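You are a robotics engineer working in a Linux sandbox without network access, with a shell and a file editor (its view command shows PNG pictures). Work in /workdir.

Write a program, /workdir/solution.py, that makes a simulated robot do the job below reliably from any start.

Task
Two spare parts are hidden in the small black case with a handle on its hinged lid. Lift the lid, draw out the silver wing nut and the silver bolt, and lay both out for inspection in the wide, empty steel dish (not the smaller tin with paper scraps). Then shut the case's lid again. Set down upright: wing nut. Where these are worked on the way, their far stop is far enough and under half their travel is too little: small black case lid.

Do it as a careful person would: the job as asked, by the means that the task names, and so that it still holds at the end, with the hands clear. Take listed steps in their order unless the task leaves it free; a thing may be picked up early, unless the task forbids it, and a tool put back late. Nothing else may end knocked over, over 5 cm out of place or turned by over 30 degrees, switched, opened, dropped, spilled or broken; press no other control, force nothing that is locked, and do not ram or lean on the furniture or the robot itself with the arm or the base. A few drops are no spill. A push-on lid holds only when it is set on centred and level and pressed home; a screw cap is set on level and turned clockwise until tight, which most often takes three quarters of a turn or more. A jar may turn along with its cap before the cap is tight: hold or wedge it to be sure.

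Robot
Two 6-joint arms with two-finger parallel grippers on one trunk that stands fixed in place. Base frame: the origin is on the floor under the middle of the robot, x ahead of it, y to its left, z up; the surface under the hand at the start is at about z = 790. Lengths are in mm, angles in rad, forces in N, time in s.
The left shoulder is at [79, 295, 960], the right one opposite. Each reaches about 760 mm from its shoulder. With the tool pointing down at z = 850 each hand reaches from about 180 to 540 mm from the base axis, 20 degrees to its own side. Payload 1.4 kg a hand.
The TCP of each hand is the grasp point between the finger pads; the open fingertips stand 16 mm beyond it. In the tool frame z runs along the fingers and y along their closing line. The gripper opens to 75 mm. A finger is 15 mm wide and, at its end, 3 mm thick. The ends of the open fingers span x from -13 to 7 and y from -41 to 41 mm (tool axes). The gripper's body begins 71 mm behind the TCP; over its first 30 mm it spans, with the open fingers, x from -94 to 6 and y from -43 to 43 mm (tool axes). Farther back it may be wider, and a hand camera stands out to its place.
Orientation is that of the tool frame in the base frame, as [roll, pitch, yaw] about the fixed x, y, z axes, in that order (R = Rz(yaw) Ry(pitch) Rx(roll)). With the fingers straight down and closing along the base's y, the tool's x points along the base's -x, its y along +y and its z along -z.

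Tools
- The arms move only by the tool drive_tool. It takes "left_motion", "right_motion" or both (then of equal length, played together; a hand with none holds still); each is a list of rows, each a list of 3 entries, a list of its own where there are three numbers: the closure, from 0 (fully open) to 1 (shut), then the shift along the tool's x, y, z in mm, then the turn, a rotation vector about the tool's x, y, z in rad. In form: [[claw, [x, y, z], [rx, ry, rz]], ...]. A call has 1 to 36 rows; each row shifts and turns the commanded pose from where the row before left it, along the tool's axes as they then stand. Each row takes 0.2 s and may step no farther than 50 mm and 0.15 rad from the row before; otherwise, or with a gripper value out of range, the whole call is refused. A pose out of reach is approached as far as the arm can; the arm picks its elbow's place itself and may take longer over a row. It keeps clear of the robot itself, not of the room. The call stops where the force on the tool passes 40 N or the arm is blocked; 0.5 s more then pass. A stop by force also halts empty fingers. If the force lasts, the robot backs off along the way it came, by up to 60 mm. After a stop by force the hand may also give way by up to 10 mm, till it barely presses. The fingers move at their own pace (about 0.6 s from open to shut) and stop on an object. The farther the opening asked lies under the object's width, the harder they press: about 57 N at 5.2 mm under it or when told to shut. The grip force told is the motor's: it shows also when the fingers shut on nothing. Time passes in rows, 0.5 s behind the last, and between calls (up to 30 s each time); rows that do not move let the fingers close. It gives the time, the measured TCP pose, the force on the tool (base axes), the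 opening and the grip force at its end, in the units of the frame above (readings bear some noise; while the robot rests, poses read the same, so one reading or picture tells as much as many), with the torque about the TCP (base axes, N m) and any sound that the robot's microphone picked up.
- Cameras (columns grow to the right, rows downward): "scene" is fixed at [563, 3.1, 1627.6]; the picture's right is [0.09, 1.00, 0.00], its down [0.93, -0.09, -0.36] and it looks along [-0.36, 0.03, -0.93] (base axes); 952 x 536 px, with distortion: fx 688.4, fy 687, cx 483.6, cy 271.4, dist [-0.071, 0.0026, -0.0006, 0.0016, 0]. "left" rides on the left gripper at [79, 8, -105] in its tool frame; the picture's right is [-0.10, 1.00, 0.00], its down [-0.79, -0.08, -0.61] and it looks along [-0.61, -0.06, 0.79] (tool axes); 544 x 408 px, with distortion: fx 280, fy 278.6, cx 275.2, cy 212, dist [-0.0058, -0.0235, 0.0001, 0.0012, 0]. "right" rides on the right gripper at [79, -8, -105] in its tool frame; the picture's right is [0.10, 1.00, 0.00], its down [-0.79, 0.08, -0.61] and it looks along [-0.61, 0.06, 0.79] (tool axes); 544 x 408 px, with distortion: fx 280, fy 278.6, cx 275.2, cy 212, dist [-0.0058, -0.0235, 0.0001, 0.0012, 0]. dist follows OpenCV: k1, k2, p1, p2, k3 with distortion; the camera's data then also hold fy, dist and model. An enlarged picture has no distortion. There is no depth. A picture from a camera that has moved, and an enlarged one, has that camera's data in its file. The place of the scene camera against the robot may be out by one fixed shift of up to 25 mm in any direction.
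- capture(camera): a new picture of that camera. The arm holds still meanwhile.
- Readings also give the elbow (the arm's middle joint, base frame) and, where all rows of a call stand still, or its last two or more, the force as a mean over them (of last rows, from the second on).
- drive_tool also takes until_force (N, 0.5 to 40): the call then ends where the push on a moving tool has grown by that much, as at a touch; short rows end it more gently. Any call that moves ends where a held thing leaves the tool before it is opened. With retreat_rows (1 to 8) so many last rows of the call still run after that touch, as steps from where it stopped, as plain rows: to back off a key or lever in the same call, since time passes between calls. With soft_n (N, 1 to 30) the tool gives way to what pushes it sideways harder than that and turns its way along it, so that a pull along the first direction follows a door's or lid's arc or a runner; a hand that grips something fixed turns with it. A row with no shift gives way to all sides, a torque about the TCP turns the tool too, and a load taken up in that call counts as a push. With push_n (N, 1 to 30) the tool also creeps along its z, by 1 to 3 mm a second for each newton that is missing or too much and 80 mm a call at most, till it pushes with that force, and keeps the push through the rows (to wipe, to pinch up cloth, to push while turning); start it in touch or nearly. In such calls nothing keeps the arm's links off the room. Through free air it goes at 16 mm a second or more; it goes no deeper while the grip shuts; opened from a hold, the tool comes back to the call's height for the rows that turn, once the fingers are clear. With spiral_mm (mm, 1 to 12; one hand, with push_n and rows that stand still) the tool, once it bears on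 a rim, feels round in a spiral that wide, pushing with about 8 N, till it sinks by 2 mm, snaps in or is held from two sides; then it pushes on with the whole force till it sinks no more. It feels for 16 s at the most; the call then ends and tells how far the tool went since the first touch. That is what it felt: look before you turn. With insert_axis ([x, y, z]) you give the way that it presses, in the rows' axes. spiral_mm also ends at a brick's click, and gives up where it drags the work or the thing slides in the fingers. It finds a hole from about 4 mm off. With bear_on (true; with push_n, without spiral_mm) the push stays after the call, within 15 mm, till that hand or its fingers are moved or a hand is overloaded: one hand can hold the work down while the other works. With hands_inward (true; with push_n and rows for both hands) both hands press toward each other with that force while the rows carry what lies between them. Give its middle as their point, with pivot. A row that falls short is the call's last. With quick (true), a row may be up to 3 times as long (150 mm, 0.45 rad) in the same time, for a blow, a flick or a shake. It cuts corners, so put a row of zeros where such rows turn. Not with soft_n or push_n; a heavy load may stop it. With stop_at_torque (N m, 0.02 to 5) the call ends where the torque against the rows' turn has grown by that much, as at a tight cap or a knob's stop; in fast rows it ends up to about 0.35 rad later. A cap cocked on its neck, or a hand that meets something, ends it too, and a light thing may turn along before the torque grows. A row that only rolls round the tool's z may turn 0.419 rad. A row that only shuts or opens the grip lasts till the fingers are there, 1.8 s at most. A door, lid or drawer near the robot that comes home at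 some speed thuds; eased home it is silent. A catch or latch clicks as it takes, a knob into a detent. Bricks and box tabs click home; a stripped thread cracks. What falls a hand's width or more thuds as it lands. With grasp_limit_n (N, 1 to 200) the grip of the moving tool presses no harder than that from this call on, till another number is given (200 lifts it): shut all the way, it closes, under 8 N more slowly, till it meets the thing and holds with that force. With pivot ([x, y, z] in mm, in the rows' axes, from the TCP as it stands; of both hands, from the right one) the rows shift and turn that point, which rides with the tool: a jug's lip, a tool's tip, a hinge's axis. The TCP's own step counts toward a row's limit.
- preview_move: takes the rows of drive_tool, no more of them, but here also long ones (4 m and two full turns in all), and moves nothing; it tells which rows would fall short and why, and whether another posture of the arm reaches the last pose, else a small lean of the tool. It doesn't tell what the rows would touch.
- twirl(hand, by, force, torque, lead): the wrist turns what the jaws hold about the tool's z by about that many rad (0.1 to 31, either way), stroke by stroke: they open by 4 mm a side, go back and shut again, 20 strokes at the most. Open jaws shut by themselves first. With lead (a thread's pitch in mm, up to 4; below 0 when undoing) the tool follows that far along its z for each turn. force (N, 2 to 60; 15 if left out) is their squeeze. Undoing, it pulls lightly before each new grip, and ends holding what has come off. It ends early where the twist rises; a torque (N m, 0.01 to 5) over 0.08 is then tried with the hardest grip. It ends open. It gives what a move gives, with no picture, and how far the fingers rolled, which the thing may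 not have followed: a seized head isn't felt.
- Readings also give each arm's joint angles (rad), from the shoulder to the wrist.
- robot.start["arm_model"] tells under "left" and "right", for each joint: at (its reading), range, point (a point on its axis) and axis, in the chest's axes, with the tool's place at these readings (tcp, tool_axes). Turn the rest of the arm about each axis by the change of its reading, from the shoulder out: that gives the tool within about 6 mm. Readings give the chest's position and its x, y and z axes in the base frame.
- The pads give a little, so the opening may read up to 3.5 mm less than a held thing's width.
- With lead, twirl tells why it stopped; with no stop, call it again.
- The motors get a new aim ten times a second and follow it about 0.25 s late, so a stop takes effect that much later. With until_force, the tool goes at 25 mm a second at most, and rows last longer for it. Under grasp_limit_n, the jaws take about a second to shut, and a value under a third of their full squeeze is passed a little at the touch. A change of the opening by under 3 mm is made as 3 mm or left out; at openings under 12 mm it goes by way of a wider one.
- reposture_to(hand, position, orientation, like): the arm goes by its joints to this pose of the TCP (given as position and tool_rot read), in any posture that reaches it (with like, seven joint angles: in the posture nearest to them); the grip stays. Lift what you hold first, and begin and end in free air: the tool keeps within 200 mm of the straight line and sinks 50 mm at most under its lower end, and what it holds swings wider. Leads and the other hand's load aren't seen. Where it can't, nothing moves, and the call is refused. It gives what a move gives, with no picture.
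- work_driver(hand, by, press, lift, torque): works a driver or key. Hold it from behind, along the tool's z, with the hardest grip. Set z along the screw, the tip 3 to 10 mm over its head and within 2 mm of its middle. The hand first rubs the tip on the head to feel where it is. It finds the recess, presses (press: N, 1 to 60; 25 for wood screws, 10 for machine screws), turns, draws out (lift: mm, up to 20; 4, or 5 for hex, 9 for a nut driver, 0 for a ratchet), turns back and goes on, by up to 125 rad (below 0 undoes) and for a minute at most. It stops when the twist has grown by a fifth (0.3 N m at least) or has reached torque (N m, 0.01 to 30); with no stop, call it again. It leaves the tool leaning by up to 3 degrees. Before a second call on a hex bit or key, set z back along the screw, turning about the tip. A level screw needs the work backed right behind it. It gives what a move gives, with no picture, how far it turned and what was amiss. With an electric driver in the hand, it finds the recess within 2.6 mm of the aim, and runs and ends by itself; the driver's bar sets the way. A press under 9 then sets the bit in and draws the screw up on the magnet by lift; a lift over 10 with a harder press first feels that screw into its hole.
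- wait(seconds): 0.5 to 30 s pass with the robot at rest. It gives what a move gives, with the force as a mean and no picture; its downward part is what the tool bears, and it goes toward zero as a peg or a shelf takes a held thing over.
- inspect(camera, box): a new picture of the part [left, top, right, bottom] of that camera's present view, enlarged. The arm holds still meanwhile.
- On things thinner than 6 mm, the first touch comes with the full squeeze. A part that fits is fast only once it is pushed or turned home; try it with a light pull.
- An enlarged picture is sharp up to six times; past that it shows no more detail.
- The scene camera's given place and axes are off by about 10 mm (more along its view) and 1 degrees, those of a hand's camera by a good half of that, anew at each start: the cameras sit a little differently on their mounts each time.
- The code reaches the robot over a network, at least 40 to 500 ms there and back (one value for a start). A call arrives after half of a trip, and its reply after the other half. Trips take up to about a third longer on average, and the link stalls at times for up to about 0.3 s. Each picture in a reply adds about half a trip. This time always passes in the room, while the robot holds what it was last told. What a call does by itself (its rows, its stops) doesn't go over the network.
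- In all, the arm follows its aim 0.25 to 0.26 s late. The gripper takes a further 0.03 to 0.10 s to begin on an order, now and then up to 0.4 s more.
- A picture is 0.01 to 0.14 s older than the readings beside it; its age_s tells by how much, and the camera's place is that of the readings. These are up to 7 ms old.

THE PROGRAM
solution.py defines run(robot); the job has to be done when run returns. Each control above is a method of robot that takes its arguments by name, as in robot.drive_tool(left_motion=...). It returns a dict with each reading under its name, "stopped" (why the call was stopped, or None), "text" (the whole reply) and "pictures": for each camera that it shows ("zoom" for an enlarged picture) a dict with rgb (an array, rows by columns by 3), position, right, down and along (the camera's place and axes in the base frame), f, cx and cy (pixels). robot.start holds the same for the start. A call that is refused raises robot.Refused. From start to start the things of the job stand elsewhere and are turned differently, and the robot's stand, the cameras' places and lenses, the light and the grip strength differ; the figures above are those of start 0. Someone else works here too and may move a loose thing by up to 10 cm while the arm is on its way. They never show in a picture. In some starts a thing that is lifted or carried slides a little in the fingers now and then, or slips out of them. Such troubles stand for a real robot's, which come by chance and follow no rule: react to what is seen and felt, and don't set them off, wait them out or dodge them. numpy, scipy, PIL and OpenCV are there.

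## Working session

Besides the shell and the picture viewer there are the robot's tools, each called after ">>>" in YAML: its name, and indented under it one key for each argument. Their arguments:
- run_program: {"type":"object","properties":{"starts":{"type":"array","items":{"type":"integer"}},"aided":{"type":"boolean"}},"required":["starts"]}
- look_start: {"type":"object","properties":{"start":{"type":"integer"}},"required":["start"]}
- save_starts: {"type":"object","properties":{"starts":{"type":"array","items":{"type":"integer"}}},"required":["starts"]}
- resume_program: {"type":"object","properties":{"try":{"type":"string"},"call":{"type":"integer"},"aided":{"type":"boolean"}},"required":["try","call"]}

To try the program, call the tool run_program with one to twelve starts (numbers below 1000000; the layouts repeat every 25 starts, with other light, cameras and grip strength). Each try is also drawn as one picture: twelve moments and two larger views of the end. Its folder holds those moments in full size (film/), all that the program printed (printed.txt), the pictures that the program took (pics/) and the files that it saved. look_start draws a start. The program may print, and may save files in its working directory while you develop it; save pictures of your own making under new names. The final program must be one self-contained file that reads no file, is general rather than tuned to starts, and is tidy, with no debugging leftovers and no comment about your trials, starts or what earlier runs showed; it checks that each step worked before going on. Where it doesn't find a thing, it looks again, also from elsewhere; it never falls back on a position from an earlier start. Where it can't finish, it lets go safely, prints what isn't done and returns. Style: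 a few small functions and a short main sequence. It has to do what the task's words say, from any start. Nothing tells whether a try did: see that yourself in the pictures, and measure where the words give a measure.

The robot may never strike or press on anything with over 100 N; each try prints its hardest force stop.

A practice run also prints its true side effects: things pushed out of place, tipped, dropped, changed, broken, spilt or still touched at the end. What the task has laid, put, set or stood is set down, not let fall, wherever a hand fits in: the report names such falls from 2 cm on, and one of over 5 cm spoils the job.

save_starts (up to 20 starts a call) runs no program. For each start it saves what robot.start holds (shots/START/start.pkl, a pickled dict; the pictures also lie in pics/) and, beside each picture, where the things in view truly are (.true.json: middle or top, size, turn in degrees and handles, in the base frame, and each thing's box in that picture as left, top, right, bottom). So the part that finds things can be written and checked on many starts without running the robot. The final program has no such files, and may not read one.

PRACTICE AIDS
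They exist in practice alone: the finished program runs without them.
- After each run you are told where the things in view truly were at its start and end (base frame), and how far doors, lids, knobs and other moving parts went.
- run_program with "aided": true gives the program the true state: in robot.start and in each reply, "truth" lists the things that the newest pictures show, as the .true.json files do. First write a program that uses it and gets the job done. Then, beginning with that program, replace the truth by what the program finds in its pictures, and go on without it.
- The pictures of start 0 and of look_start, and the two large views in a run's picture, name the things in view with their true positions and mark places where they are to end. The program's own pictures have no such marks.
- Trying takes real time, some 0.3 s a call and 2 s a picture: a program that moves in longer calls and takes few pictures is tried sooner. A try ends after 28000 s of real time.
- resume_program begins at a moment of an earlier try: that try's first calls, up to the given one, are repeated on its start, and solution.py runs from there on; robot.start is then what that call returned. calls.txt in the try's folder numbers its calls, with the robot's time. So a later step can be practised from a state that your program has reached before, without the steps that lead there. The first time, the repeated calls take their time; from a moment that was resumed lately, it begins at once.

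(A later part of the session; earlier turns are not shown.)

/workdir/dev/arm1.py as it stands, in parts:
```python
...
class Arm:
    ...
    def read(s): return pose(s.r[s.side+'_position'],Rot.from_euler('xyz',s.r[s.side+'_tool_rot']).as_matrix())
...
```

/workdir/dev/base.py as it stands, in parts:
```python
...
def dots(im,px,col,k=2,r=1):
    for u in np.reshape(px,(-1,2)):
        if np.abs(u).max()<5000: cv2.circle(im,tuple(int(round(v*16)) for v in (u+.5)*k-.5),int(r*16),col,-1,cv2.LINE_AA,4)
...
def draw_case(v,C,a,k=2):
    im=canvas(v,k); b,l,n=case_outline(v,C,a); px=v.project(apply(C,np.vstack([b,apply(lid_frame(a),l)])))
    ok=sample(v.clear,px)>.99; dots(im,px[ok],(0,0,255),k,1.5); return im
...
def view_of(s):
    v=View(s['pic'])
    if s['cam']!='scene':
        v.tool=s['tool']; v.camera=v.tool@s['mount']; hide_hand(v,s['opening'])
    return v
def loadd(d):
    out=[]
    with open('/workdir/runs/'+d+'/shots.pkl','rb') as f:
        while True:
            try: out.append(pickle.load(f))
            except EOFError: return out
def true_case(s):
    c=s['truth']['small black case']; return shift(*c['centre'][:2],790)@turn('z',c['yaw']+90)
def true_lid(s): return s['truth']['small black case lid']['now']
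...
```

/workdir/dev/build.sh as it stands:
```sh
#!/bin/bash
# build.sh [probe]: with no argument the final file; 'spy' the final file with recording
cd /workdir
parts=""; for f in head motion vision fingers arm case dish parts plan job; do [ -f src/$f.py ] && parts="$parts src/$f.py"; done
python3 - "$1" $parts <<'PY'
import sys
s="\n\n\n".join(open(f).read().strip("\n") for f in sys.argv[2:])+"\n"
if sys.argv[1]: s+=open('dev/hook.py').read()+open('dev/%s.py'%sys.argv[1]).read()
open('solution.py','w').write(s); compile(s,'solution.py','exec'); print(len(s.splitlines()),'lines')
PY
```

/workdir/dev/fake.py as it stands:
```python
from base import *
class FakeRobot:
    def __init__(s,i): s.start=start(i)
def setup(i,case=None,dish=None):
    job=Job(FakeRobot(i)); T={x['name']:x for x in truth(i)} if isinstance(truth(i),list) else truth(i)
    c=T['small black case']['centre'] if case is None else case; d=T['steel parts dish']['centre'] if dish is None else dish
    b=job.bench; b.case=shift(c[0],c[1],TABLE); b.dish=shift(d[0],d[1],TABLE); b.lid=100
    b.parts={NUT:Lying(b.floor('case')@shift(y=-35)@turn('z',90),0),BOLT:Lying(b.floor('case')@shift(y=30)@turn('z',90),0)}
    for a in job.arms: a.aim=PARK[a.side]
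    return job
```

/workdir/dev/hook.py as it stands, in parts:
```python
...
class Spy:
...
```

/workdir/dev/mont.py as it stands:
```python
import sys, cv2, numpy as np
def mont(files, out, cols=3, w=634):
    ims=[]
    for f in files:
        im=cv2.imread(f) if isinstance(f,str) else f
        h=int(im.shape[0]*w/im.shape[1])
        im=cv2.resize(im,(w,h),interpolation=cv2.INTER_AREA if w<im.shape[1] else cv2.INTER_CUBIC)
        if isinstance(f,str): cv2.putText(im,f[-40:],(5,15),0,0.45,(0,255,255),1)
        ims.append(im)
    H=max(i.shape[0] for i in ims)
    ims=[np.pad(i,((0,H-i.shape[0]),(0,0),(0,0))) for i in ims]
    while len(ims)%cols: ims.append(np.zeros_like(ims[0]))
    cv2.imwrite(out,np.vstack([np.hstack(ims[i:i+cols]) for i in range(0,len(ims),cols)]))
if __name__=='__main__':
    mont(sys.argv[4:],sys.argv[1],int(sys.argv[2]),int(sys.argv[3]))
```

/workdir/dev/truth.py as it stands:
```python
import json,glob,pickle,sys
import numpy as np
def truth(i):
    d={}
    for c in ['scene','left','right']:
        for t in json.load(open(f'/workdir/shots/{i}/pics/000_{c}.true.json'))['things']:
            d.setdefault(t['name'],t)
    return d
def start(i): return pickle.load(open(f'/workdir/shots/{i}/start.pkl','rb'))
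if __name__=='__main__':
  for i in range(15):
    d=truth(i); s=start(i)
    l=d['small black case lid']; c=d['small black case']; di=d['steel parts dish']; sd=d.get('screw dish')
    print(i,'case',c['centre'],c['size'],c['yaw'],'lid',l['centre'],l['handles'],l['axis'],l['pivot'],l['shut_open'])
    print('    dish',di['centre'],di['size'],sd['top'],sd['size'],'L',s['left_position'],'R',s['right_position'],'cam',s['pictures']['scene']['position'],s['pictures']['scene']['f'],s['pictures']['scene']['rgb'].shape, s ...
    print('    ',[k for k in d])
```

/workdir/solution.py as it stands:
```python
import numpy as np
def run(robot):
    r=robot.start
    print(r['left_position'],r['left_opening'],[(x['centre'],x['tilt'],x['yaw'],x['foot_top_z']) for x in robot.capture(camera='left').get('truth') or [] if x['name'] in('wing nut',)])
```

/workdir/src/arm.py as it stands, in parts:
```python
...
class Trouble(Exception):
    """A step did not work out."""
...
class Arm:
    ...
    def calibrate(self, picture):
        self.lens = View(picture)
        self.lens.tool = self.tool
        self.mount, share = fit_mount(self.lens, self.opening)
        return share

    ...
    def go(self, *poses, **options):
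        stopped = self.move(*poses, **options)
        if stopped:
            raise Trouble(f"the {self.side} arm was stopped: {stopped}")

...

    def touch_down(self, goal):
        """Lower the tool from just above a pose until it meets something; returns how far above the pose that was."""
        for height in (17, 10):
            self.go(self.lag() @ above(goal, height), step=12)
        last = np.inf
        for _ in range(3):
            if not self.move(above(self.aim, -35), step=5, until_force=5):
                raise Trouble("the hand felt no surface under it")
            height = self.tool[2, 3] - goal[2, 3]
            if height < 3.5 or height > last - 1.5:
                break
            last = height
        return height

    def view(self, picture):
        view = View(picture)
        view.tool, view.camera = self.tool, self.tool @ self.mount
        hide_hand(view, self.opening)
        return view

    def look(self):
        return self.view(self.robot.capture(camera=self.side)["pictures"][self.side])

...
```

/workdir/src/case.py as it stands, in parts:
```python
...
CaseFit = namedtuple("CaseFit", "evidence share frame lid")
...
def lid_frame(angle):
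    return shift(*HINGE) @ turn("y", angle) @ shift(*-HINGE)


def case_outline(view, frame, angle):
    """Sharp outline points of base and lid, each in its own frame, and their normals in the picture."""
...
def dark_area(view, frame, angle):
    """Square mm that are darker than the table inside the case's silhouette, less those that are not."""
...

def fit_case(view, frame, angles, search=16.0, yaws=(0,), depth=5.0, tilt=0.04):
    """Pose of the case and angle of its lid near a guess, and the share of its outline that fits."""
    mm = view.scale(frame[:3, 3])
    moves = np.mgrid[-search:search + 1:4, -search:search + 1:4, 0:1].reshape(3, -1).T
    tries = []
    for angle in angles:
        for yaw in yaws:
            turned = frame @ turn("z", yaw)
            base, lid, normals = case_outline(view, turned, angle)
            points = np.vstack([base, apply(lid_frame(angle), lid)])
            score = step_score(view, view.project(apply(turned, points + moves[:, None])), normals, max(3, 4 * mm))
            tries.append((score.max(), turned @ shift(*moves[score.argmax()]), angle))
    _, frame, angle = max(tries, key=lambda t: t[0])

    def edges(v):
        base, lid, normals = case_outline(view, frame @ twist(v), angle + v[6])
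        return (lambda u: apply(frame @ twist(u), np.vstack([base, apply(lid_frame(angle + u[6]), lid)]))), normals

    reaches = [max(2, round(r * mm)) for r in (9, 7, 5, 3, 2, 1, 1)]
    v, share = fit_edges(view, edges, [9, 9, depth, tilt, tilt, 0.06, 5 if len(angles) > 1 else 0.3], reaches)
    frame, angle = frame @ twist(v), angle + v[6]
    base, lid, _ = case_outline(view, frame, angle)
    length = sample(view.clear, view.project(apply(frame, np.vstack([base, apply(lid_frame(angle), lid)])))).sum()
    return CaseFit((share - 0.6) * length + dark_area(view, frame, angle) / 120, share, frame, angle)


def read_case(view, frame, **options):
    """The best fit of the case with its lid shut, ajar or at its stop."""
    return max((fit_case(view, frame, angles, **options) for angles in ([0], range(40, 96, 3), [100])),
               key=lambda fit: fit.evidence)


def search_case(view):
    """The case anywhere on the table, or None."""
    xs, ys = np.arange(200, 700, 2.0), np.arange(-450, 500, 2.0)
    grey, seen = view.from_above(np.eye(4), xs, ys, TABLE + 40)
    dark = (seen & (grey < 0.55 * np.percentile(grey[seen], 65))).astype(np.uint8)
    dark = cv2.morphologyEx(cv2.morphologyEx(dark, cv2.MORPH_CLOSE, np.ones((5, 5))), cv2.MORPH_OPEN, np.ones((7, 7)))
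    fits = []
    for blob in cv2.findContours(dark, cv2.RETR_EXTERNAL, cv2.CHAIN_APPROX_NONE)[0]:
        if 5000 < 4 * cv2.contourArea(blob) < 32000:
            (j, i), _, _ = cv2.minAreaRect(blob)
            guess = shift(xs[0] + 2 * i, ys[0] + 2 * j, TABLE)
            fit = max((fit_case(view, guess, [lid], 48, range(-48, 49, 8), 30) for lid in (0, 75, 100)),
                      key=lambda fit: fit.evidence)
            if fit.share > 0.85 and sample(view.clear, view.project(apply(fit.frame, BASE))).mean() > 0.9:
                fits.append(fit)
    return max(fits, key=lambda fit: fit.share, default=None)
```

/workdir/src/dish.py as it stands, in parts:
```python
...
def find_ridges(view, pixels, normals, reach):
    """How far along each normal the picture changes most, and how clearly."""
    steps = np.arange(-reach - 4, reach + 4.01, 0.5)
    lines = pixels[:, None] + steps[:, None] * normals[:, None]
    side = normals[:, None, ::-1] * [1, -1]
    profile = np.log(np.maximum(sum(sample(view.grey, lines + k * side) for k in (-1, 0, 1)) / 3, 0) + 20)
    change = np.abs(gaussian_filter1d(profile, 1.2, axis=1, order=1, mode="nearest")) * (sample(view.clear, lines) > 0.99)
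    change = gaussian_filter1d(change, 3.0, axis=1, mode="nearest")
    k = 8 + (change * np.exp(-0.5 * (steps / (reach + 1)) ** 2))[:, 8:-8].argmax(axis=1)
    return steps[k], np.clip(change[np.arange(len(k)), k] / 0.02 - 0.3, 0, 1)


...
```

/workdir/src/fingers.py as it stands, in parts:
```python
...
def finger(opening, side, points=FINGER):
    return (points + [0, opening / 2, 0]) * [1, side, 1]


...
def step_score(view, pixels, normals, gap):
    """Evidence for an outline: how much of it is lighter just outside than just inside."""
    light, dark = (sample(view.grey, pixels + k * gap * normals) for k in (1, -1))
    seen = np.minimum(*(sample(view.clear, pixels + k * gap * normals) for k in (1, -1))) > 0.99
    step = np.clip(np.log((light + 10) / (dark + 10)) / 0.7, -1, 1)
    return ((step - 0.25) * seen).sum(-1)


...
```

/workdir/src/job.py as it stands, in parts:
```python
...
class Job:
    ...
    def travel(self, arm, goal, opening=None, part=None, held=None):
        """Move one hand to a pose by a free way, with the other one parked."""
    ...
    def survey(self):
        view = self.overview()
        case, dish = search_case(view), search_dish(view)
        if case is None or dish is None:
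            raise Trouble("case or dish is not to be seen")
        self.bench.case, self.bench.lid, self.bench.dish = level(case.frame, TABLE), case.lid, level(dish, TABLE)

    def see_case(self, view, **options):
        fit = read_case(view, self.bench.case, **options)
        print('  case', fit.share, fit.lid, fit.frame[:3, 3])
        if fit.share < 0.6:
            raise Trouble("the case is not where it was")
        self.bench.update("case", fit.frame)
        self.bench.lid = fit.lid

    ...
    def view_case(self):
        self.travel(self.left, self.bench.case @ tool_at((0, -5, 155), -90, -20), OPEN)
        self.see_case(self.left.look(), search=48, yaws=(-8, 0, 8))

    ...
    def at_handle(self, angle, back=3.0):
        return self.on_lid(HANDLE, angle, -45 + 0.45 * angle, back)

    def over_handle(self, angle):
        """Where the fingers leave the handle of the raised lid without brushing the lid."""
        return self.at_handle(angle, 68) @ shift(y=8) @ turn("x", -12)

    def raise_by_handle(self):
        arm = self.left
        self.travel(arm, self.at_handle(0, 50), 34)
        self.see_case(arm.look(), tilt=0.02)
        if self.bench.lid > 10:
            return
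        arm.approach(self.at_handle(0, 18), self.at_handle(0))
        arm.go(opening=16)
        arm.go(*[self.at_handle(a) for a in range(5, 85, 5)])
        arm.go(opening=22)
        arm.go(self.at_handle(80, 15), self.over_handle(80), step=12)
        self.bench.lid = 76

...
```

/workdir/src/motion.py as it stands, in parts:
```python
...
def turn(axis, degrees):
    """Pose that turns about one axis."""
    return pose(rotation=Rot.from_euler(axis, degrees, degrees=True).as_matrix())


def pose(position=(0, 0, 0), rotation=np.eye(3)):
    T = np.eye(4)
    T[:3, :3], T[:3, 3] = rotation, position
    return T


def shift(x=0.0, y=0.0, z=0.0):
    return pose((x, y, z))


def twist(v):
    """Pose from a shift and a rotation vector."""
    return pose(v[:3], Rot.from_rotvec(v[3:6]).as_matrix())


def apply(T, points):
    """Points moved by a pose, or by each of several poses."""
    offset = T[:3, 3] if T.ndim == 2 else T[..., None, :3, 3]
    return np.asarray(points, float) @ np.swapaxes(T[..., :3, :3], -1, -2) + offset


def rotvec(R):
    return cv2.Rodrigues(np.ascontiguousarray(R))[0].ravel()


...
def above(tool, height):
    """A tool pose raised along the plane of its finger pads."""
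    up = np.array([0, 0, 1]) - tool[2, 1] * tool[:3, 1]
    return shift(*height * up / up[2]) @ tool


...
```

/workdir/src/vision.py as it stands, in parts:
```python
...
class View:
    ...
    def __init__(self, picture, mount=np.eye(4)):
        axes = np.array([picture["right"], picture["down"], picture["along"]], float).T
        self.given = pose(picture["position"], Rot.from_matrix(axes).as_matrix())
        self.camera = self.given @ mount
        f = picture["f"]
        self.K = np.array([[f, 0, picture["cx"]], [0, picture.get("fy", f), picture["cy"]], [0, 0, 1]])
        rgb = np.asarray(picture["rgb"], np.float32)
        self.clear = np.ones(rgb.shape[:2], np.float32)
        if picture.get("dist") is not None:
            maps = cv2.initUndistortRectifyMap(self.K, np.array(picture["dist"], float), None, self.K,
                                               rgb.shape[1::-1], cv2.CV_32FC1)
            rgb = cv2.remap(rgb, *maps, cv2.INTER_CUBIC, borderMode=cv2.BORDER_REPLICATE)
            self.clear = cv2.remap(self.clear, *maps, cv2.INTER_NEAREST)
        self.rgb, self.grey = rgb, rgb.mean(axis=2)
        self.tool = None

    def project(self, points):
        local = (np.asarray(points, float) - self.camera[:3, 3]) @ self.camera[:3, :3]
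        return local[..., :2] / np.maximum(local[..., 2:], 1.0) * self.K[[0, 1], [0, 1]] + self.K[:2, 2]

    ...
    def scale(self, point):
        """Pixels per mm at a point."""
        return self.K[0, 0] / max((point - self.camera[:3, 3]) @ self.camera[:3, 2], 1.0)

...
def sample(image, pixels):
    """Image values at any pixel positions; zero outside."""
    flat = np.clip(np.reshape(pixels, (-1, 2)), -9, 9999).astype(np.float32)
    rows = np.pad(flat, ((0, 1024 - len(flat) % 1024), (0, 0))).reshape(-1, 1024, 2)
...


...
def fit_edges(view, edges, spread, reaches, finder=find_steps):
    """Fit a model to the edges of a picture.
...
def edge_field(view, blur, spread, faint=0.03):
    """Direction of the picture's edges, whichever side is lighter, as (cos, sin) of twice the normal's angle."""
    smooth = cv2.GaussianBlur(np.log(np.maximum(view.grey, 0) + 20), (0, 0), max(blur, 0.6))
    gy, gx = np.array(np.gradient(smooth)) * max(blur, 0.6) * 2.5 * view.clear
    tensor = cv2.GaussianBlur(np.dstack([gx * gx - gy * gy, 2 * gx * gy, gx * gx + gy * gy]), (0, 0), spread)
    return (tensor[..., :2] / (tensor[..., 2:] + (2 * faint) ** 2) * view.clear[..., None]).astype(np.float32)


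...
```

```bash
cd /workdir/dev && cat > t_far.py <<'E'
from base import *
def trued(frame,tool):
    up=Rot.align_vectors([[0,0,1]],[frame[:3,2]])[0].as_matrix()
    return pose(tool[:3,3]+up@(frame[:3,3]-tool[:3,3]),frame[:3,:3])
for d in ['015_start%d'%i for i in (1,2,3,4,6,7,9,11)]:
    S=loadd(d); print(d); n=0
    for i,s in enumerate(S):
        if s['cam']=='scene' or s['pic'].get('dist') is None or 'small black case' not in s['truth']: continue
        if not (s['tag'].startswith('view_case') or s['tag'].startswith('pick') or s['tag'].startswith('raise')): continue
        v=view_of(s); C=true_case(s); a=true_lid(s)
        if np.linalg.norm((inv(C)@s['tool'])[:2,3])>90: continue
        n+=1
        if n>6: break
        f=fit_case(v,C,[0] if a<5 else [100],search=40,tilt=.04)
        print('  ',i,s['cam'],s['tag'][:14].ljust(14),'%.2f'%f.share,(f.frame[:3,3]-C[:3,3]).round(),(trued(f.frame,s['tool'])[:3,3]-C[:3,3]).round(),np.degrees(rotvec(f.frame[:3,:3])).round(1))
E
python3 t_far.py
```

```text
015_start1
   1 left view_case      1.00 [ 0. -0.  2.] [1. 2. 2.] [-0.8  0.2  2. ]
   2 left raise_by_handl 1.00 [ 0. -3.  3.] [-0.  0.  3.] [-1.6 -0.2  2.4]
   4 left view_case      0.96 [-0. -1.  3.] [ 1. -1.  3.] [-0.1  0.3  2.7]
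   5 left view_case      0.96 [-0.  0.  2.] [1. 0. 2.] [-0.   0.4  2.9]
   7 left pick wing nut  0.91 [-3.  1.  1.] [-1. -1. -0.] [1.1 1.7 2.2]
   14 left view_case      0.97 [0. 1. 2.] [1. 1. 2.] [0.2 0.4 3.7]
015_start2
   1 left view_case      1.00 [-1. -8.  2.] [-1. -5.  2.] [-1.  -0.  -0.6]
   2 left raise_by_handl 1.00 [ -0. -10.   3.] [-1. -8.  3.] [-0.9 -0.1 -0.9]
   4 left view_case      0.97 [ 1. -9.  2.] [ 2. -5.  2.] [-1.6  0.5 -0.8]
   5 left view_case      0.97 [ 0. -9.  1.] [ 2. -5.  1.] [-1.5  0.7 -0.8]
   7 left pick wing nut  1.00 [ 2. -7.  1.] [ 2. -3.  2.] [-2.5 -0.5 -0.6]
   14 left view_case      0.99 [ 1. -8.  2.] [ 3. -5.  2.] [-1.5  0.6 -0.5]
015_start3
   1 left view_case      1.00 [ 5. -8.  5.] [ 3. -7.  5.] [-0.4 -0.7 -2.6]
   2 left raise_by_handl 1.00 [  1. -10.   9.] [ 1. -9.  9.] [-0.3 -0.3 -2.2]
   4 left view_case      0.96 [ 5. -9.  6.] [ 3. -9.  6.] [-0.3 -0.7 -2.3]
   5 left view_case      0.96 [ 5. -9.  5.] [ 3. -9.  5.] [-0.2 -0.8 -2.3]
   7 left pick wing nut  0.85 [ 8. -8.  3.] [ 4. -6.  4.] [-1.3 -2.7 -2. ]
   14 left view_case      0.94 [ 6. -6.  5.] [ 5. -6.  5.] [ 0.1 -0.5 -1.7]
015_start4
   1 left view_case      0.99 [ 1. -7.  3.] [ 1. -4.  3.] [-1.   0.1 -0.9]
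   2 left raise_by_handl 1.00 [-1. -6.  4.] [-1. -4.  4.] [-0.8 -0.1 -0.6]
   4 left view_case      0.97 [ 1. -7.  2.] [ 3. -5.  2.] [-0.6  0.5 -0.6]
   5 left view_case      0.96 [ 1. -6.  2.] [ 3. -5.  2.] [-0.5  0.6 -0.4]
   7 right pick wing nut  0.93 [0. 7. 6.] [-1.  5.  5.] [ 0.9 -0.9 -2.2]
   18 left view_case      0.98 [ 3. -7.  1.] [ 2. -4.  1.] [-1.1 -0.3 -0.9]
015_start6
   1 left view_case      0.90 [ 5. -0.  1.] [ 6. -1.  1.] [ 0.4  0.4 -1.7]
   2 left raise_by_handl 1.00 [4. 1. 5.] [ 4. -0.  5.] [ 0.5 -0.  -1.1]
   4 left view_case      0.99 [3. 3. 5.] [ 4. -2.  5.] [ 2.   0.2 -0.9]
   5 left view_case      0.98 [3. 3. 5.] [ 4. -2.  4.] [ 2.1  0.2 -0.8]
   7 left pick wing nut  0.10 [45. -0.  0.] [45. -0. -0.] [ 0.1 -0.5 -0.7]
   19 left view_case      0.98 [4. 3. 5.] [ 4. -2.  4.] [ 2.1  0.2 -0.7]
015_start7
   1 left view_case      0.75 [ 14. -39.   1.] [  7. -36.  -1.] [-1.3 -2.5 -1.6]
   2 left raise_by_handl 0.62 [ 22. -27.  -0.] [ 22. -25.  -1.] [-0.8 -0.   1. ]
   4 left view_case      0.78 [ 11. -28.   3.] [ -3. -19.   2.] [-2.8 -4.9 -1.8]
   5 left view_case      0.73 [  9. -31.   1.] [  1. -23.   0.] [-2.9 -2.7 -1.9]
   7 right pick wing nut  0.88 [ -2. -10.  -3.] [ 3. -8. -2.] [-1.3  2.9  0.1]
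   8 right pick wing nut  0.88 [ -2. -10.  -3.] [ 3. -8. -2.] [-1.2  2.9  0.2]
015_start9
   1 left view_case      1.00 [-0.  3. -1.] [ 4.  1. -0.] [ 1.   1.4 -1.2]
   2 left raise_by_handl 0.99 [ 2.  2. -0.] [ 3. -0.  0.] [ 1.1  0.3 -0.9]
   4 left view_case      0.95 [1. 5. 1.] [5. 1. 0.] [ 1.6  1.6 -0.5]
   5 left view_case      0.93 [ 1.  6. -0.] [ 5.  1. -1.] [ 1.7  1.7 -0.4]
   7 right pick wing nut  0.89 [ -2. -12.  -2.] [  3. -10.  -1.] [-1.5  3.4 -3.9]
   16 left view_case      0.86 [-0.  5.  0.] [ 4.  0. -0.] [ 1.6  1.6 -0.6]
015_start11
   1 left view_case      1.00 [-3.  0. -2.] [ 2. -0. -1.] [ 0.2  2.  -2.4]
   2 left raise_by_handl 0.97 [ 0.  0. -2.] [ 1. -3. -2.] [ 1.4  0.5 -2.2]
   4 left view_case      0.98 [-1.  1. -1.] [ 5. -0. -1.] [ 0.4  2.5 -1.9]
   5 left view_case      0.92 [-1.  3. -0.] [ 4.  3. -0.] [ 0.1  2.  -2. ]
   7 left pick wing nut  0.99 [ 2.  0. -1.] [ 4.  1. -1.] [-0.9  1.6 -1.9]
   19 left view_case      0.99 [-3.  1. -2.] [ 4. -0. -2.] [ 0.3  2.8 -2.1]/workdir/src/fingers.py:25: RuntimeWarning: invalid value encountered in log
  step = np.clip(np.log((light + 10) / (dark + 10)) / 0.7, -1, 1)
```

```bash
cd /workdir && sed -i 's/rgb = cv2.remap(rgb, \*maps, cv2.INTER_CUBIC, borderMode=cv2.BORDER_REPLICATE)/rgb = np.maximum(cv2.remap(rgb, *maps, cv2.INTER_CUBIC, borderMode=cv2.BORDER_REPLICATE), 0)/; s/np.log(np.maximum(view.grey, 0) + 20)/np.log(view.grey + 20)/' src/vision.py && sed -i 's|profile = np.log(np.maximum(sum(sample(view.grey, lines + k \* side) for k in (-1, 0, 1)) / 3, 0) + 20)|profile = np.log(sum(sample(view.grey, lines + k * side) for k in (-1, 0, 1)) / 3 + 20)|' src/dish.py && cd dev && cat > t_m.py <<'E'
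from fake import *
for i in range(15):
    job=Job(FakeRobot(i)); s=start(i)
    for a in job.arms:
        sh=a.calibrate(s['pictures'][a.side]); D=inv(inv(a.tool)@a.lens.given)@a.mount
        print(i,a.side,'%.2f'%sh,D[:3,3].round(1),np.degrees(rotvec(D[:3,:3])).round(1),round(s['pictures'][a.side]['f']),s['pictures'][a.side]['rgb'].shape[:2],end=' | ')
    print()
S=loadd('015_start7'); ims=[]
for i in (1,2,4):
    s=S[i]; v=view_of(s); f=read_case(v,true_case(s),search=48); im=draw_case(v,f.frame,f.lid)
    for side in (-1,1): dots(im,v.project(apply(v.tool,finger(s['opening'],side))),(0,255,0),2,2.5)
    ims.append(im); print(s['mount'][:3,3],f.share,s['opening'],s['pic'].get('dist'))
mont(ims,'m.png',2,800)
E
python3 t_m.py
```

```text
0 left 0.89 [-0.8  2.5 12. ] [-0.1  0.3  0.1] 280 (408, 544) | 0 right 0.86 [-1.1  4.5  4.7] [0.2 0.1 0.4] 280 (408, 544) | 
1 left 0.98 [-5.  -6.2  3.2] [-0.2  0.2 -0.6] 280 (408, 544) | 1 right 0.92 [ 3.7 -2.  -6.7] [-0.1  0.1  0.7] 280 (408, 544) | 
2 left 0.81 [ 0.4  5.1 -1.9] [-0.1  0.1  0. ] 280 (408, 544) | 2 right 0.86 [-2.2  0.3  6.8] [-0.1  0.1 -0.1] 280 (408, 544) | 
3 left 0.98 [ 0.1 -2.8 -4.8] [ 0.4 -0.2 -0.3] 280 (408, 544) | 3 right 0.92 [ 5.9 -3.8 -7.5] [-0.3 -0.3 -0.1] 280 (408, 544) | 
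4 left 0.96 [-3.8  0.1 -1.2] [0.2 0.3 0.4] 280 (408, 544) | 4 right 0.88 [ 1.5 -0.8  2.9] [-0.1 -0.2 -0.1] 280 (408, 544) | 
5 left 0.94 [ 9.2  0.8 -6.5] [-0.2  0.  -0.1] 280 (408, 544) | 5 right 0.87 [-0.6 -4.1  6.2] [0.  0.1 0.2] 280 (408, 544) | 
6 left 0.89 [-2.1  0.6 -9.7] [-0.3  0.   0.1] 280 (408, 544) | 6 right 0.94 [  4.2  -4.3 -11.5] [-0.2  0.2 -0. ] 280 (408, 544) | 
7 left 0.86 [ 0.7 -4.7 13. ] [ 0.3 -0.1 -0.2] 280 (408, 544) | 7 right 0.87 [ 0.3  2.7 11.5] [-0.3  0.3  0.3] 280 (408, 544) | 
8 left 0.97 [-4.   1.2 -3.8] [ 0.1 -0.1 -0.2] 280 (408, 544) | 8 right 0.97 [ 1.2 -5.6 -8.9] [ 0.2 -0.3 -0.2] 280 (408, 544) | 
9 left 0.99 [  1.3  -5.1 -15.7] [0.3 0.1 0.2] 280 (408, 544) | 9 right 0.87 [ 1.4  3.9 -5.8] [ 0.5 -0.1 -0.4] 280 (408, 544) | 
10 left 0.95 [-6.9  2.9 -6.3] [-0.2  0.4  0.4] 280 (408, 544) | 10 right 0.94 [-3.6  1.7  5.4] [-0.1  0.   0.1] 280 (408, 544) | 
11 left 0.89 [ 1.  -2.1  4.1] [0.2 0.5 0.3] 280 (408, 544) | 11 right 0.89 [ 2.1 -6.8  5. ] [ 0.1 -0.2 -0.3] 280 (408, 544) | 
12 left 0.96 [-0.6  7.2 -3.6] [0.1 0.2 0.2] 280 (408, 544) | 12 right 0.87 [-3.   0.1  8.7] [-0.3  0.4  0.1] 280 (408, 544) | 
13 left 0.94 [-0.6 -1.9  1.3] [ 0.2  0.  -0.1] 280 (408, 544) | 13 right 0.96 [6.5 1.1 2.9] [-0.  -0.  -0.1] 280 (408, 544) | 
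14 left 0.98 [ 3.6 -1.8 -2.3] [-0.  -0.4 -0.5] 280 (408, 544) | 14 right 0.88 [-1.4  4.7 -6.7] [ 0.1 -0.1 -0.2] 280 (408, 544) | 
[ 75.67   9.54 -91.87] 0.7469879518072289 74.9 [-0.01 -0.02  0.    0.    0.  ]
[ 75.67   9.54 -91.87] 0.5585585585585585 33.8 [-0.01 -0.02  0.    0.    0.  ]
[ 75.67   9.54 -91.87] 0.7795698924731183 74.9 [-0.01 -0.02  0.    0.    0.  ]
```

View /workdir/dev/m.png

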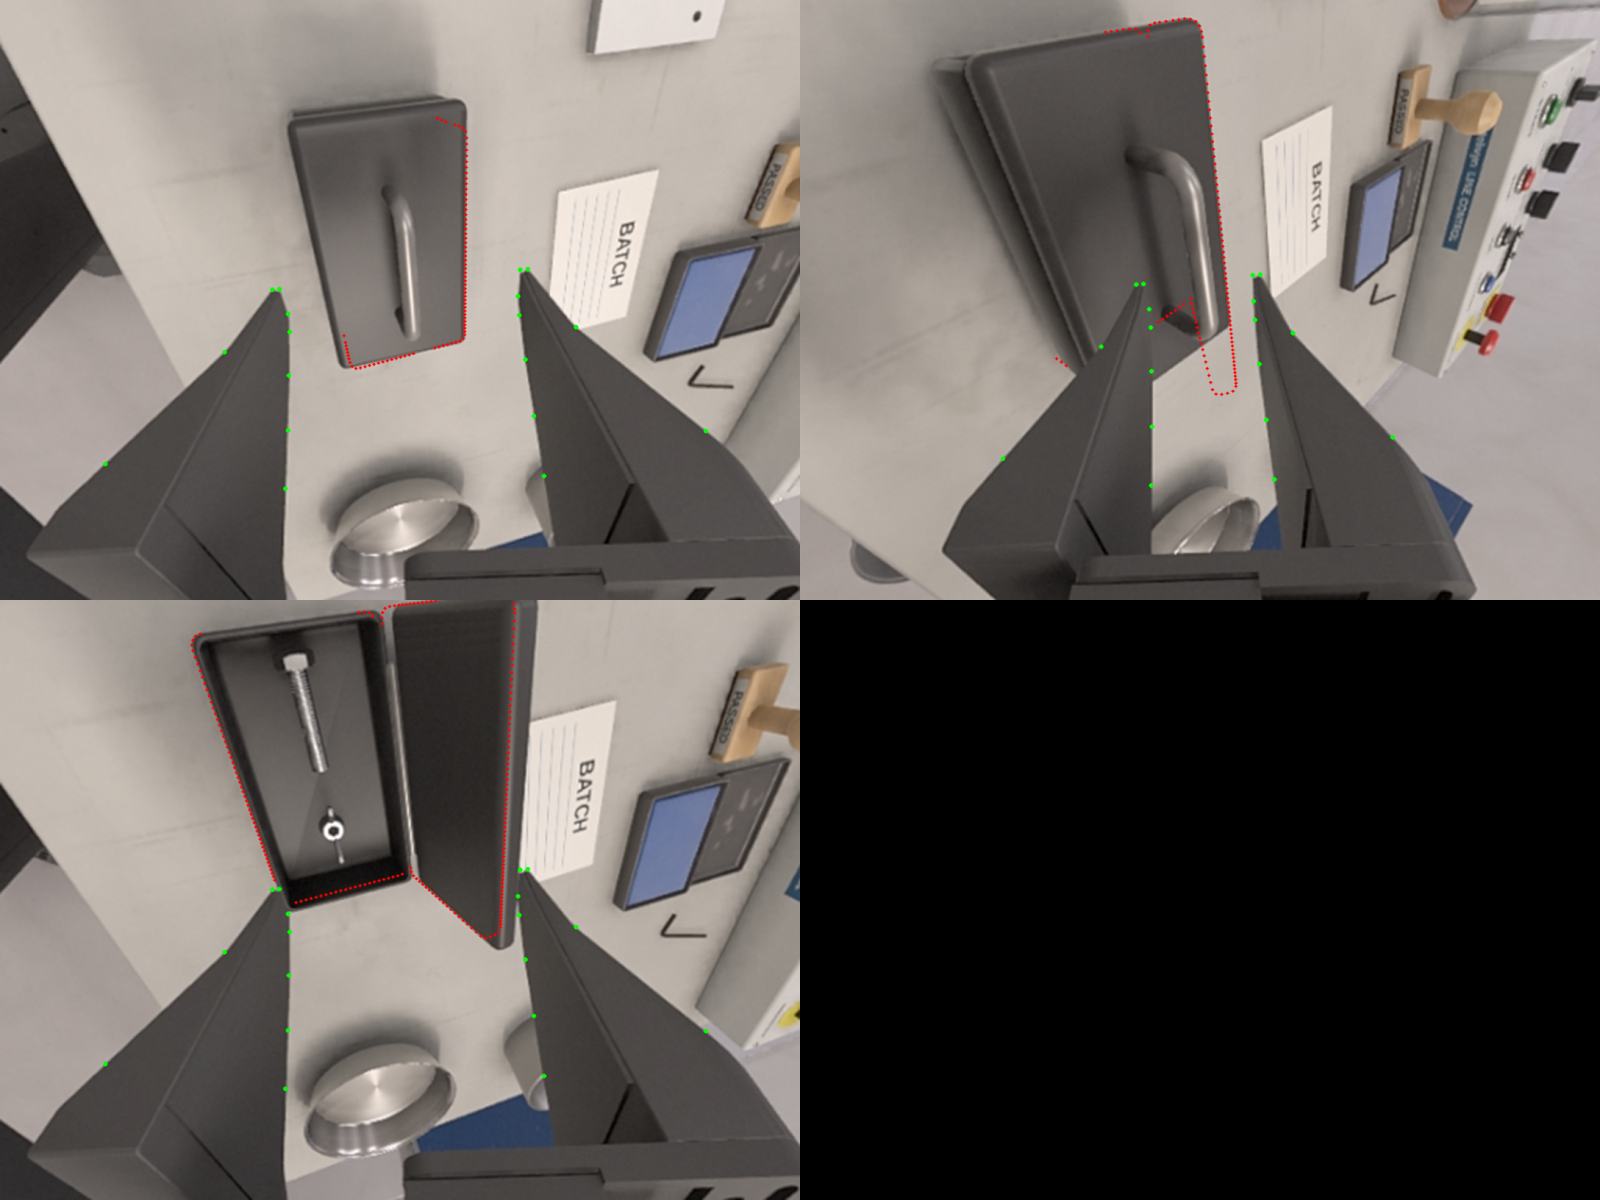

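```bash
cd /workdir && python3 - <<'E'
s=open('src/case.py').read()
old=s[s.index('def fit_case'):s.index('    def edges(v):')]
new='''def fit_case(view, frame, angles, search=24.0, yaws=(0,), depth=10.0, tilt=0.04):
    """Pose of the case and angle of its lid near a guess, and the share of its outline that fits."""
    mm = view.scale(frame[:3, 3])
    moves = np.mgrid[-search:search + 1:6, -search:search + 1:6, -depth:depth + 1:10].reshape(3, -1).T
    tries = []
    for angle, yaw in product(angles, yaws):
        turned = frame @ turn("z", yaw)
        base, lid, normals = case_outline(view, turned, angle)
        points = np.vstack([base, apply(lid_frame(angle), lid)])[::3]
        score = step_score(view, view.project(apply(turned, points + moves[:, None])), normals[::3], max(3, 5 * mm))
        tries.append((score.max(), turned @ shift(*moves[score.argmax()]), angle))
    _, frame, angle = max(tries, key=lambda t: t[0])

'''
s=s.replace(old,new).replace('[9, 9, depth, tilt,','[9, 9, 9, tilt,').replace('range(40, 96, 3)','range(40, 96, 4)')
open('src/case.py','w').write(s)
E
cd dev && cat > t_far2.py <<'E'
from base import *
rng=np.random.default_rng(0); bad=0;N=0;T=0
for d in ['015_start%d'%i for i in (1,2,3,4,6,7,9,11)]+['014_start0','014_start14']:
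    S=loadd(d); print(d,end=' ')
    for i,s in enumerate(S):
        if s['cam']=='scene' or s['pic'].get('dist') is None or 'small black case' not in s['truth']: continue
        v=view_of(s); C=true_case(s); a=true_lid(s)
        if np.linalg.norm((inv(C)@s['tool'])[:2,3])>110: continue
        far=s['tag'].startswith('view_case'); t=time.time()
        if far: f=read_case(v,C@shift(*rng.uniform(-20,20,2)),search=48,yaws=(-8,0,8),depth=30)
        else: f=read_case(v,C@shift(*rng.uniform(-8,8,2)),tilt=0.02,depth=20)
        T+=time.time()-t; N+=1
        e=(f.frame[:3,3]-C[:3,3]).round()
        if f.share<.85 or abs(f.lid-a)>4 or np.abs(e).max()>14: print('\n  ',i,s['cam'],s['tag'][:14].ljust(14),'%.2f'%f.share,e,np.degrees(rotvec(f.frame[:3,:3])).round(1),round(f.lid),a,end='')
    print()
print(N,T/N)
E
python3 t_far2.py
```

```text
015_start1 
   4 left view_case      0.74 [-0. -2. -7.] [-0.5 -0.7  2.7] 100 100.0
015_start2 
   5 left view_case      0.85 [  0. -10.  -1.] [-2.9  0.  -0.9] 94 100.0
   14 left view_case      0.74 [  1. -15.  -9.] [-3.9  0.6 -0.5] 100 100.0
015_start3 
   4 left view_case      0.76 [  5. -10.   4.] [-1.  -1.1 -2.4] 94 100.0
   7 left pick wing nut  0.84 [  6. -11.   1.] [-1.6  0.1 -1.9] 97 100.0
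   28 left view_case      0.77 [ 6. -9. -6.] [-0.8 -1.7 -2.3] 100 100.0
015_start4 
   4 left view_case      0.69 [ -0. -14. -10.] [-2.1  1.8 -0.5] 100 100.0
   5 left view_case      0.74 [ 1. -6.  1.] [-1.   0.  -0.5] 94 100.0
015_start6 
   5 left view_case      0.77 [4. 3. 3.] [ 1.4 -0.3 -1. ] 94 100.0
   37 left view_case      0.94 [ 17. -17. -29.] [ 0.3  0.4 -1.1] 0 -0.0
015_start7 
   1 left view_case      0.99 [  8. -25.  15.] [-2.4 -3.5 -2.1] 0 -0.0
   2 left raise_by_handl 0.65 [ 22. -27.  -0.] [-0.2 -0.   1.6] 0 -0.0
   3 left swing_by_edge  0.76 [  8. -33.   7.] [ 0.2 -0.  -0.9] 65 67.4
   4 left view_case      0.78 [ 11. -28.   3.] [-2.8 -4.9 -1.8] 100 100.0
   5 left view_case      0.99 [ 10. -27.  13.] [-2.5 -4.3 -1.8] 100 100.0
   10 right pick wing nut  0.85 [ -1. -10.  -3.] [-0.9  2.2  0.3] 100 100.0
   13 right pick wing nut  0.85 [ -0. -10.  -4.] [-0.8  0.7  0.2] 102 100.0
015_start9 
   4 left view_case      0.79 [  0.   4. -11.] [ 0.9  0.8 -0.5] 100 100.0
015_start11 
   3 left swing_by_edge  0.78 [ -3.  -3. -14.] [-0.   0.2 -2.2] 76 70.7
014_start0 
   2 left raise_by_handl 0.82 [  5. -25.  -4.] [-0.3 -0.1  0.3] 0 -0.0
   3 left swing_by_edge  0.84 [  1. -14.   3.] [-1.8 -0.1 -1.4] 71 71.2
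   4 left view_case      0.99 [ -0. -15.   3.] [-2.2 -0.3 -1.3] 100 100.0
   5 left view_case      1.00 [ -0. -15.   3.] [-2.3 -0.2 -1.3] 100 100.0
   14 left view_case      0.79 [  2. -13.   3.] [-2.6 -0.7 -1.1] 94 100.0
   16 left pick bolt      0.78 [ 2. -9.  5.] [-1.8  0.1 -1.5] 100 100.0
   25 left view_case      0.96 [  2. -15.   3.] [-2.6 -1.  -1.5] 79 78.1
014_start14 
   3 left swing_by_edge  0.77 [-5. -2. -8.] [-0.8  0.2  3.7] 77 72.0
   4 left view_case      0.75 [ -5.  -2. -10.] [-3.8  0.9  4. ] 100 100.0
   7 left pick wing nut  0.77 [-8.  2. -5.] [-0.7  3.2  4.2] 100 100.0
   16 left pick bolt      0.78 [-3.  5. -1.] [-0.8  2.4  3.8] 100 100.0
121 0.4090940814372922
```

```bash
cd /workdir && python3 - <<'E'
s=open('src/case.py').read()
old=s[s.index('def fit_case'):s.index('def search_case')]
new='''def fit_case(view, frame, angles, search, yaws, tilt):
    """Pose of the case and angle of its lid near a guess, and the share of its outline that fits."""
    mm = view.scale(frame[:3, 3])
    moves = np.mgrid[-search:search + 1:4, -search:search + 1:4, 0:1].reshape(3, -1).T
    tries = []
    for angle, yaw in product(angles, yaws):
        turned = frame @ turn("z", yaw)
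        base, lid, normals = case_outline(view, turned, angle)
        points = np.vstack([base, apply(lid_frame(angle), lid)])[::3]
        score = step_score(view, view.project(apply(turned, points + moves[:, None])), normals[::3], max(3, 4 * mm))
        tries.append((score.max(), turned @ shift(*moves[score.argmax()]), angle))
    _, frame, angle = max(tries, key=lambda t: t[0])

    def edges(v):
        base, lid, normals = case_outline(view, frame @ twist(v), angle + v[6])
        return (lambda u: apply(frame @ twist(u), np.vstack([base, apply(lid_frame(angle + u[6]), lid)]))), normals

    reaches = [max(2, round(r * mm)) for r in (9, 7, 5, 3, 2, 1, 1)]
    v, share = fit_edges(view, edges, [9, 9, 7, tilt, tilt, 0.06, 5 if len(angles) > 1 else 0.3], reaches)
    frame, angle = frame @ twist(v), angle + v[6]
    base, lid, _ = case_outline(view, frame, angle)
    length = sample(view.clear, view.project(apply(frame, np.vstack([base, apply(lid_frame(angle), lid)])))).sum()
    return CaseFit((share - 0.6) * length + dark_area(view, frame, angle) / 120, share, frame, angle)


def read_case(view, frame, search=24, yaws=(0,), heights=(-10, 0, 10), tilt=0.03):
    """The best fit of the case with its lid shut, ajar or at its stop."""
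    return max((fit_case(view, frame @ shift(z=height), angles, search, yaws, tilt)
                for height, angles in product(heights, ([0], range(42, 96, 4), [100]))), key=lambda fit: fit.evidence)


'''
s=s.replace(old,new)
s=s.replace("""fit = max((fit_case(view, guess, [lid], 48, range(-48, 49, 8), 30) for lid in (0, 75, 100)),
                      key=lambda fit: fit.evidence)""","""fit = max((fit_case(view, guess @ shift(z=height), [lid], 48, range(-48, 49, 8), 0.04)
                       for height, lid in product((-20, 0, 20), (0, 66, 74, 82, 100))), key=lambda fit: fit.evidence)""")
open('src/case.py','w').write(s)
E
cd dev && sed -i 's/yaws=(-8,0,8),depth=30/yaws=(-8,0,8),heights=(-20,-10,0,10,20),tilt=.04/; s/tilt=0.02,depth=20/heights=(-12,0,12)/' t_far2.py && python3 t_far2.py
```

```text
015_start1 
015_start2 
015_start3 
015_start4 
015_start6 
015_start7 
   1 left view_case      1.00 [  8. -25.  15.] [-2.4 -3.7 -2.1] 0 -0.0
   2 left raise_by_handl 0.75 [ -2. -25.  22.] [-1.3  0.2  0.9] 0 -0.0
   3 left swing_by_edge  0.85 [  9. -35.   3.] [-2.2 -0.5 -2. ] 66 67.4
   4 left view_case      0.96 [ 11. -27.  13.] [-2.4 -4.3 -1.8] 100 100.0
   5 left view_case      0.99 [ 10. -27.  13.] [-2.5 -4.3 -1.8] 100 100.0
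015_start9 
015_start11 
   3 left swing_by_edge  0.84 [ -4.  -5. -14.] [ 0.   0.3 -2.2] 75 70.7
014_start0 
   3 left swing_by_edge  0.82 [  1. -14.   3.] [-2.2 -0.3 -1.4] 71 71.2
   4 left view_case      0.99 [  0. -15.   3.] [-2.3 -0.8 -1.3] 100 100.0
   5 left view_case      1.00 [ -0. -15.   3.] [-2.3 -0.1 -1.3] 100 100.0
   16 left pick bolt      0.80 [ 2. -9.  5.] [-1.9 -0.2 -1.5] 100 100.0
   25 left view_case      0.96 [  1. -15.   3.] [-2.6 -0.9 -1.5] 79 78.1
014_start14 
   16 left pick bolt      0.82 [-2.  5. -2.] [-0.5  0.7  3.9] 102 100.0
121 0.8941680931847943
```

```bash
cd /workdir
python3 - <<'E'
s=open('src/job.py').read()
s=s.replace("self.see_case(self.left.look(), search=48, yaws=(-8, 0, 8))","self.see_case(self.left.look(), search=48, yaws=(-8, 0, 8), heights=(-20, -10, 0, 10, 20), tilt=0.04)")
s=s.replace("self.see_case(arm.look(), tilt=0.02)\n        if self.bench.lid > 10","self.see_case(arm.look(), heights=(0,), tilt=0.02)\n        if self.bench.lid > 10")
s=s.replace("self.see_case(arm.look(), tilt=0.02)\n        angle","self.see_case(arm.look(), heights=(0,), tilt=0.02)\n        angle")
open('src/job.py','w').write(s)
s=open('src/arm.py').read()
old=s[s.index('    def touch_down'):s.index('    def view(')]
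new='''    def touch_down(self, goal):
        """Lower the tool from just above a pose until it stops following; returns how far above the pose that is."""
        free = self.lag()
        for height in (17, 10):
            self.go(self.lag() @ above(goal, height), step=12)
        lag = self.lag()
        for depth in (9, 15, 21, 27):
            self.go(lag @ above(goal, -depth), step=6)
            if self.lag()[2, 3] < free[2, 3] - 6:
                return self.tool[2, 3] - goal[2, 3]
        raise Trouble("the hand felt no surface under it")

'''
open('src/arm.py','w').write(s.replace(old,new))
E
cat > dev/probe.py <<'E'
def lower(self):
    arm, angle = self.left, self.bench.lid
    self.travel(arm, self.over_handle(angle), 26)
    arm.go(self.at_handle(angle, 20), self.at_handle(angle), step=12)
    arm.go(opening=16)
    for a in np.r_[np.arange(angle, 22, -10), np.arange(20, -3, -4)]:
        arm.go(self.at_handle(a),step=4); arm.look(); t=self.robot.truth
        print(round(a),'lid',t['small black case lid']['now'],t['small black case']['centre'],t['small black case']['tilt'],'lag',(inv(arm.aim)@arm.tool)[:3,3])
    arm.go(opening=34)
    arm.go(self.at_handle(0, 50), step=15)
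    self.bench.lid = 0
def run(robot):
    job=Job(Spy(robot)); job.survey(); job.view_case(); job.raise_by_handle(); job.view_case(); lower(job); job.view_case()
E
dev/build.sh probe
```

```text
1206 lines
```

>>> run_program:
  starts: [2,7]
  aided: true

```text
start 2: the program ran to its end; ended at 60 s after 46 calls; force stops 0; side effects: none; picture: runs/019_start2/film.png
truly, at the start (base frame, mm): small black case lid middle [451.0, 150.0, 835.0], turned to -0.0 degrees (shut 0.0, open 100.0); screw dish top [410.0, -122.0, 804.0], turned -172.0 degrees; steel parts dish middle [410.0, -122.0, 811.0], turned -172.0 degrees; small black case middle [450.0, 150.0, 808.0], turned -90.0 degrees; short white plate middle [615.0, 380.0, 795.0], turned 1.0 degrees; batch card middle [615.0, 90.0, 791.0], turned -87.0 degrees; liner paper wad middle [610.0, -191.0, 801.0]; scrap tin middle [630.0, -200.0, 820.0], turned -90.0 degrees
truly, at the end (base frame, mm): small black case lid middle [451.0, 150.0, 835.0], turned to -0.0 degrees (shut 0.0, open 100.0); screw dish top [410.0, -122.0, 804.0], turned -172.0 degrees; small black case middle [451.0, 150.0, 808.0], turned -90.0 degrees; batch card middle [615.0, 90.0, 791.0], turned -87.0 degrees; steel parts dish middle [410.0, -122.0, 811.0], turned -172.0 degrees; short white plate middle [615.0, 380.0, 795.0], turned 1.0 degrees; rubber stamp middle [760.0, 130.0, 829.0], turned -90.0 degrees; ink pad middle [760.0, 30.0, 798.0], turned -90.0 degrees; tampon bundle middle [814.0, 234.0, 849.0], turned 50.0 degrees; liner paper wad middle [610.0, -191.0, 801.0]; copper lid middle [840.0, 240.0, 928.0], turned -78.0 degrees; scrap tin middle [630.0, -200.0, 820.0], turned -90.0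 degrees; clear jar middle [840.0, 240.0, 861.0], turned -78.0 degrees; liner paper wad middle [649.0, -193.0, 799.0]; tampon bundle middle [858.0, 220.0, 849.0], turned -90.0 degrees; tampon bundle middle [848.0, 265.0, 849.0], turned -20.0 degrees
truly, parts that move: small black case lid turns from 0 (shut) to 100 (open) degrees: -0 at the start, -0 to 73.6 on the way, -0 at the end
  case 1.0 0.0013796273257867925 [449.6 140.4 792.8]
  case 1.0 0.0037302487955293935 [449.8 141.3 793.7]
  case 0.9795918367346939 74.7728723491116 [451.  140.  790.8]
75 lid 73.6 [450.0, 150.0, 808.0] 0 lag [-0.8 -1.1 -4.7]
65 lid 58.8 [450.0, 150.0, 808.0] 0 lag [ 0.9 -2.1  4. ]
55 lid 46.8 [450.0, 150.0, 808.0] 0 lag [ 1.3 -3.7  5.5]
45 lid 35.9 [450.0, 150.0, 808.0] 0 lag [ 1.9 -4.8  5.4]
35 lid 25.2 [450.0, 150.0, 808.0] 0 lag [ 1.9 -5.5  4.2]
25 lid 15.1 [450.0, 150.0, 808.0] 0 lag [ 1.1 -5.6  3.8]
20 lid 11.7 [450.0, 150.0, 808.0] 0 lag [ 1.3 -4.   3.4]
16 lid 7.3 [450.0, 150.0, 808.0] 0 lag [ 1.2 -4.5  3.2]
12 lid 3.2 [451.0, 150.0, 808.0] 0 lag [ 1.5 -4.7  3.1]
   [call 37 heard: thud]
8 lid -0.0 [451.0, 150.0, 808.0] 0 lag [ 1.3 -3.9  2.7]
4 lid -0.0 [451.0, 150.0, 808.0] 0 lag [ 1.4 -3.1  2.6]
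0 lid -0.0 [451.0, 150.0, 808.0] 0 lag [ 0.8 -3.2  2.1]
  case 0.9933774834437086 0.0182243619070629 [451.4 141.6 791.8]

start 7: the program ran to its end; ended at 63 s after 44 calls; force stops 0; side effects: none; picture: runs/019_start7/film.png
truly, at the start (base frame, mm): small black case lid middle [451.0, 100.0, 835.0], turned to -0.0 degrees (shut 0.0, open 100.0); screw dish top [435.0, -217.0, 804.0], turned -121.0 degrees; small black case middle [450.0, 100.0, 808.0], turned -90.0 degrees; steel parts dish middle [435.0, -217.0, 811.0], turned -121.0 degrees; short white plate middle [615.0, 330.0, 795.0], turned 1.0 degrees; batch card middle [615.0, 40.0, 791.0], turned -87.0 degrees; liner paper wad middle [610.0, -241.0, 801.0]
truly, at the end (base frame, mm): small black case lid middle [451.0, 99.0, 835.0], turned to -0.0 degrees (shut 0.0, open 100.0); screw dish top [435.0, -217.0, 804.0], turned -121.0 degrees; small black case middle [451.0, 99.0, 808.0], turned -89.0 degrees; batch card middle [615.0, 40.0, 791.0], turned -87.0 degrees; short white plate middle [615.0, 330.0, 795.0], turned 1.0 degrees; rubber stamp middle [760.0, 80.0, 829.0], turned -90.0 degrees; steel parts dish middle [435.0, -217.0, 811.0], turned -121.0 degrees; ink pad middle [760.0, -20.0, 798.0], turned -90.0 degrees; tampon bundle middle [814.0, 184.0, 849.0], turned 50.0 degrees; copper lid middle [840.0, 190.0, 928.0], turned -78.0 degrees; liner paper wad middle [610.0, -241.0, 801.0]; scrap tin middle [630.0, -250.0, 820.0], turned -90.0 degrees; clear jar middle [840.0, 190.0, 861.0], turned -78.0 degrees; liner paper wad middle [649.0, -243.0, 799.0]; tampon bundle middle [858.0, 170.0, 849.0], turned -90.0 degrees; tampon bundle middle [848.0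, 215.0, 849.0], turned -20.0 degrees
truly, parts that move: small black case lid turns from 0 (shut) to 100 (open) degrees: -0 at the start, -0 to 68.8 on the way, -0 at the end
  case 1.0 -0.052825674764132864 [458.4  75.2 804.5]
  case 1.0 0.009067284229390153 [447.6  75.5 812.3]
  case 0.8988095238095238 66.31963267734919 [461.3  74.9 807.2]
66 lid 68.8 [450.0, 100.0, 808.0] 0 lag [-0.2 -0.5 -4.4]
56 lid 68.1 [450.0, 100.0, 808.0] 0 lag [ 1.1 -2.6  4.3]
46 lid 46.7 [450.0, 100.0, 808.0] 0 lag [ 0.8 -4.9  3.8]
36 lid 37.2 [450.0, 100.0, 808.0] 0 lag [ 1.6 -4.8  4.1]
26 lid 25.6 [450.0, 100.0, 808.0] 0 lag [ 1.1 -6.1  4.1]
20 lid 19.8 [450.0, 100.0, 808.0] 0 lag [ 1.9 -4.7  3.9]
16 lid 15.1 [450.0, 100.0, 808.0] 0 lag [ 1.1 -5.9  3.8]
12 lid 10.7 [450.0, 100.0, 808.0] 0 lag [ 1.  -6.2  3.7]
8 lid 5.6 [451.0, 100.0, 808.0] 0 lag [ 1.5 -6.4  3.8]
4 lid 1.5 [451.0, 100.0, 808.0] 0 lag [ 1.5 -6.1  3.1]
   [call 39 heard: thud]
0 lid -0.0 [451.0, 100.0, 808.0] 0 lag [ 1.5 -4.7  3.1]
  case 0.9939759036144579 0.021738197633754473 [462.4  73.9 804. ]
```

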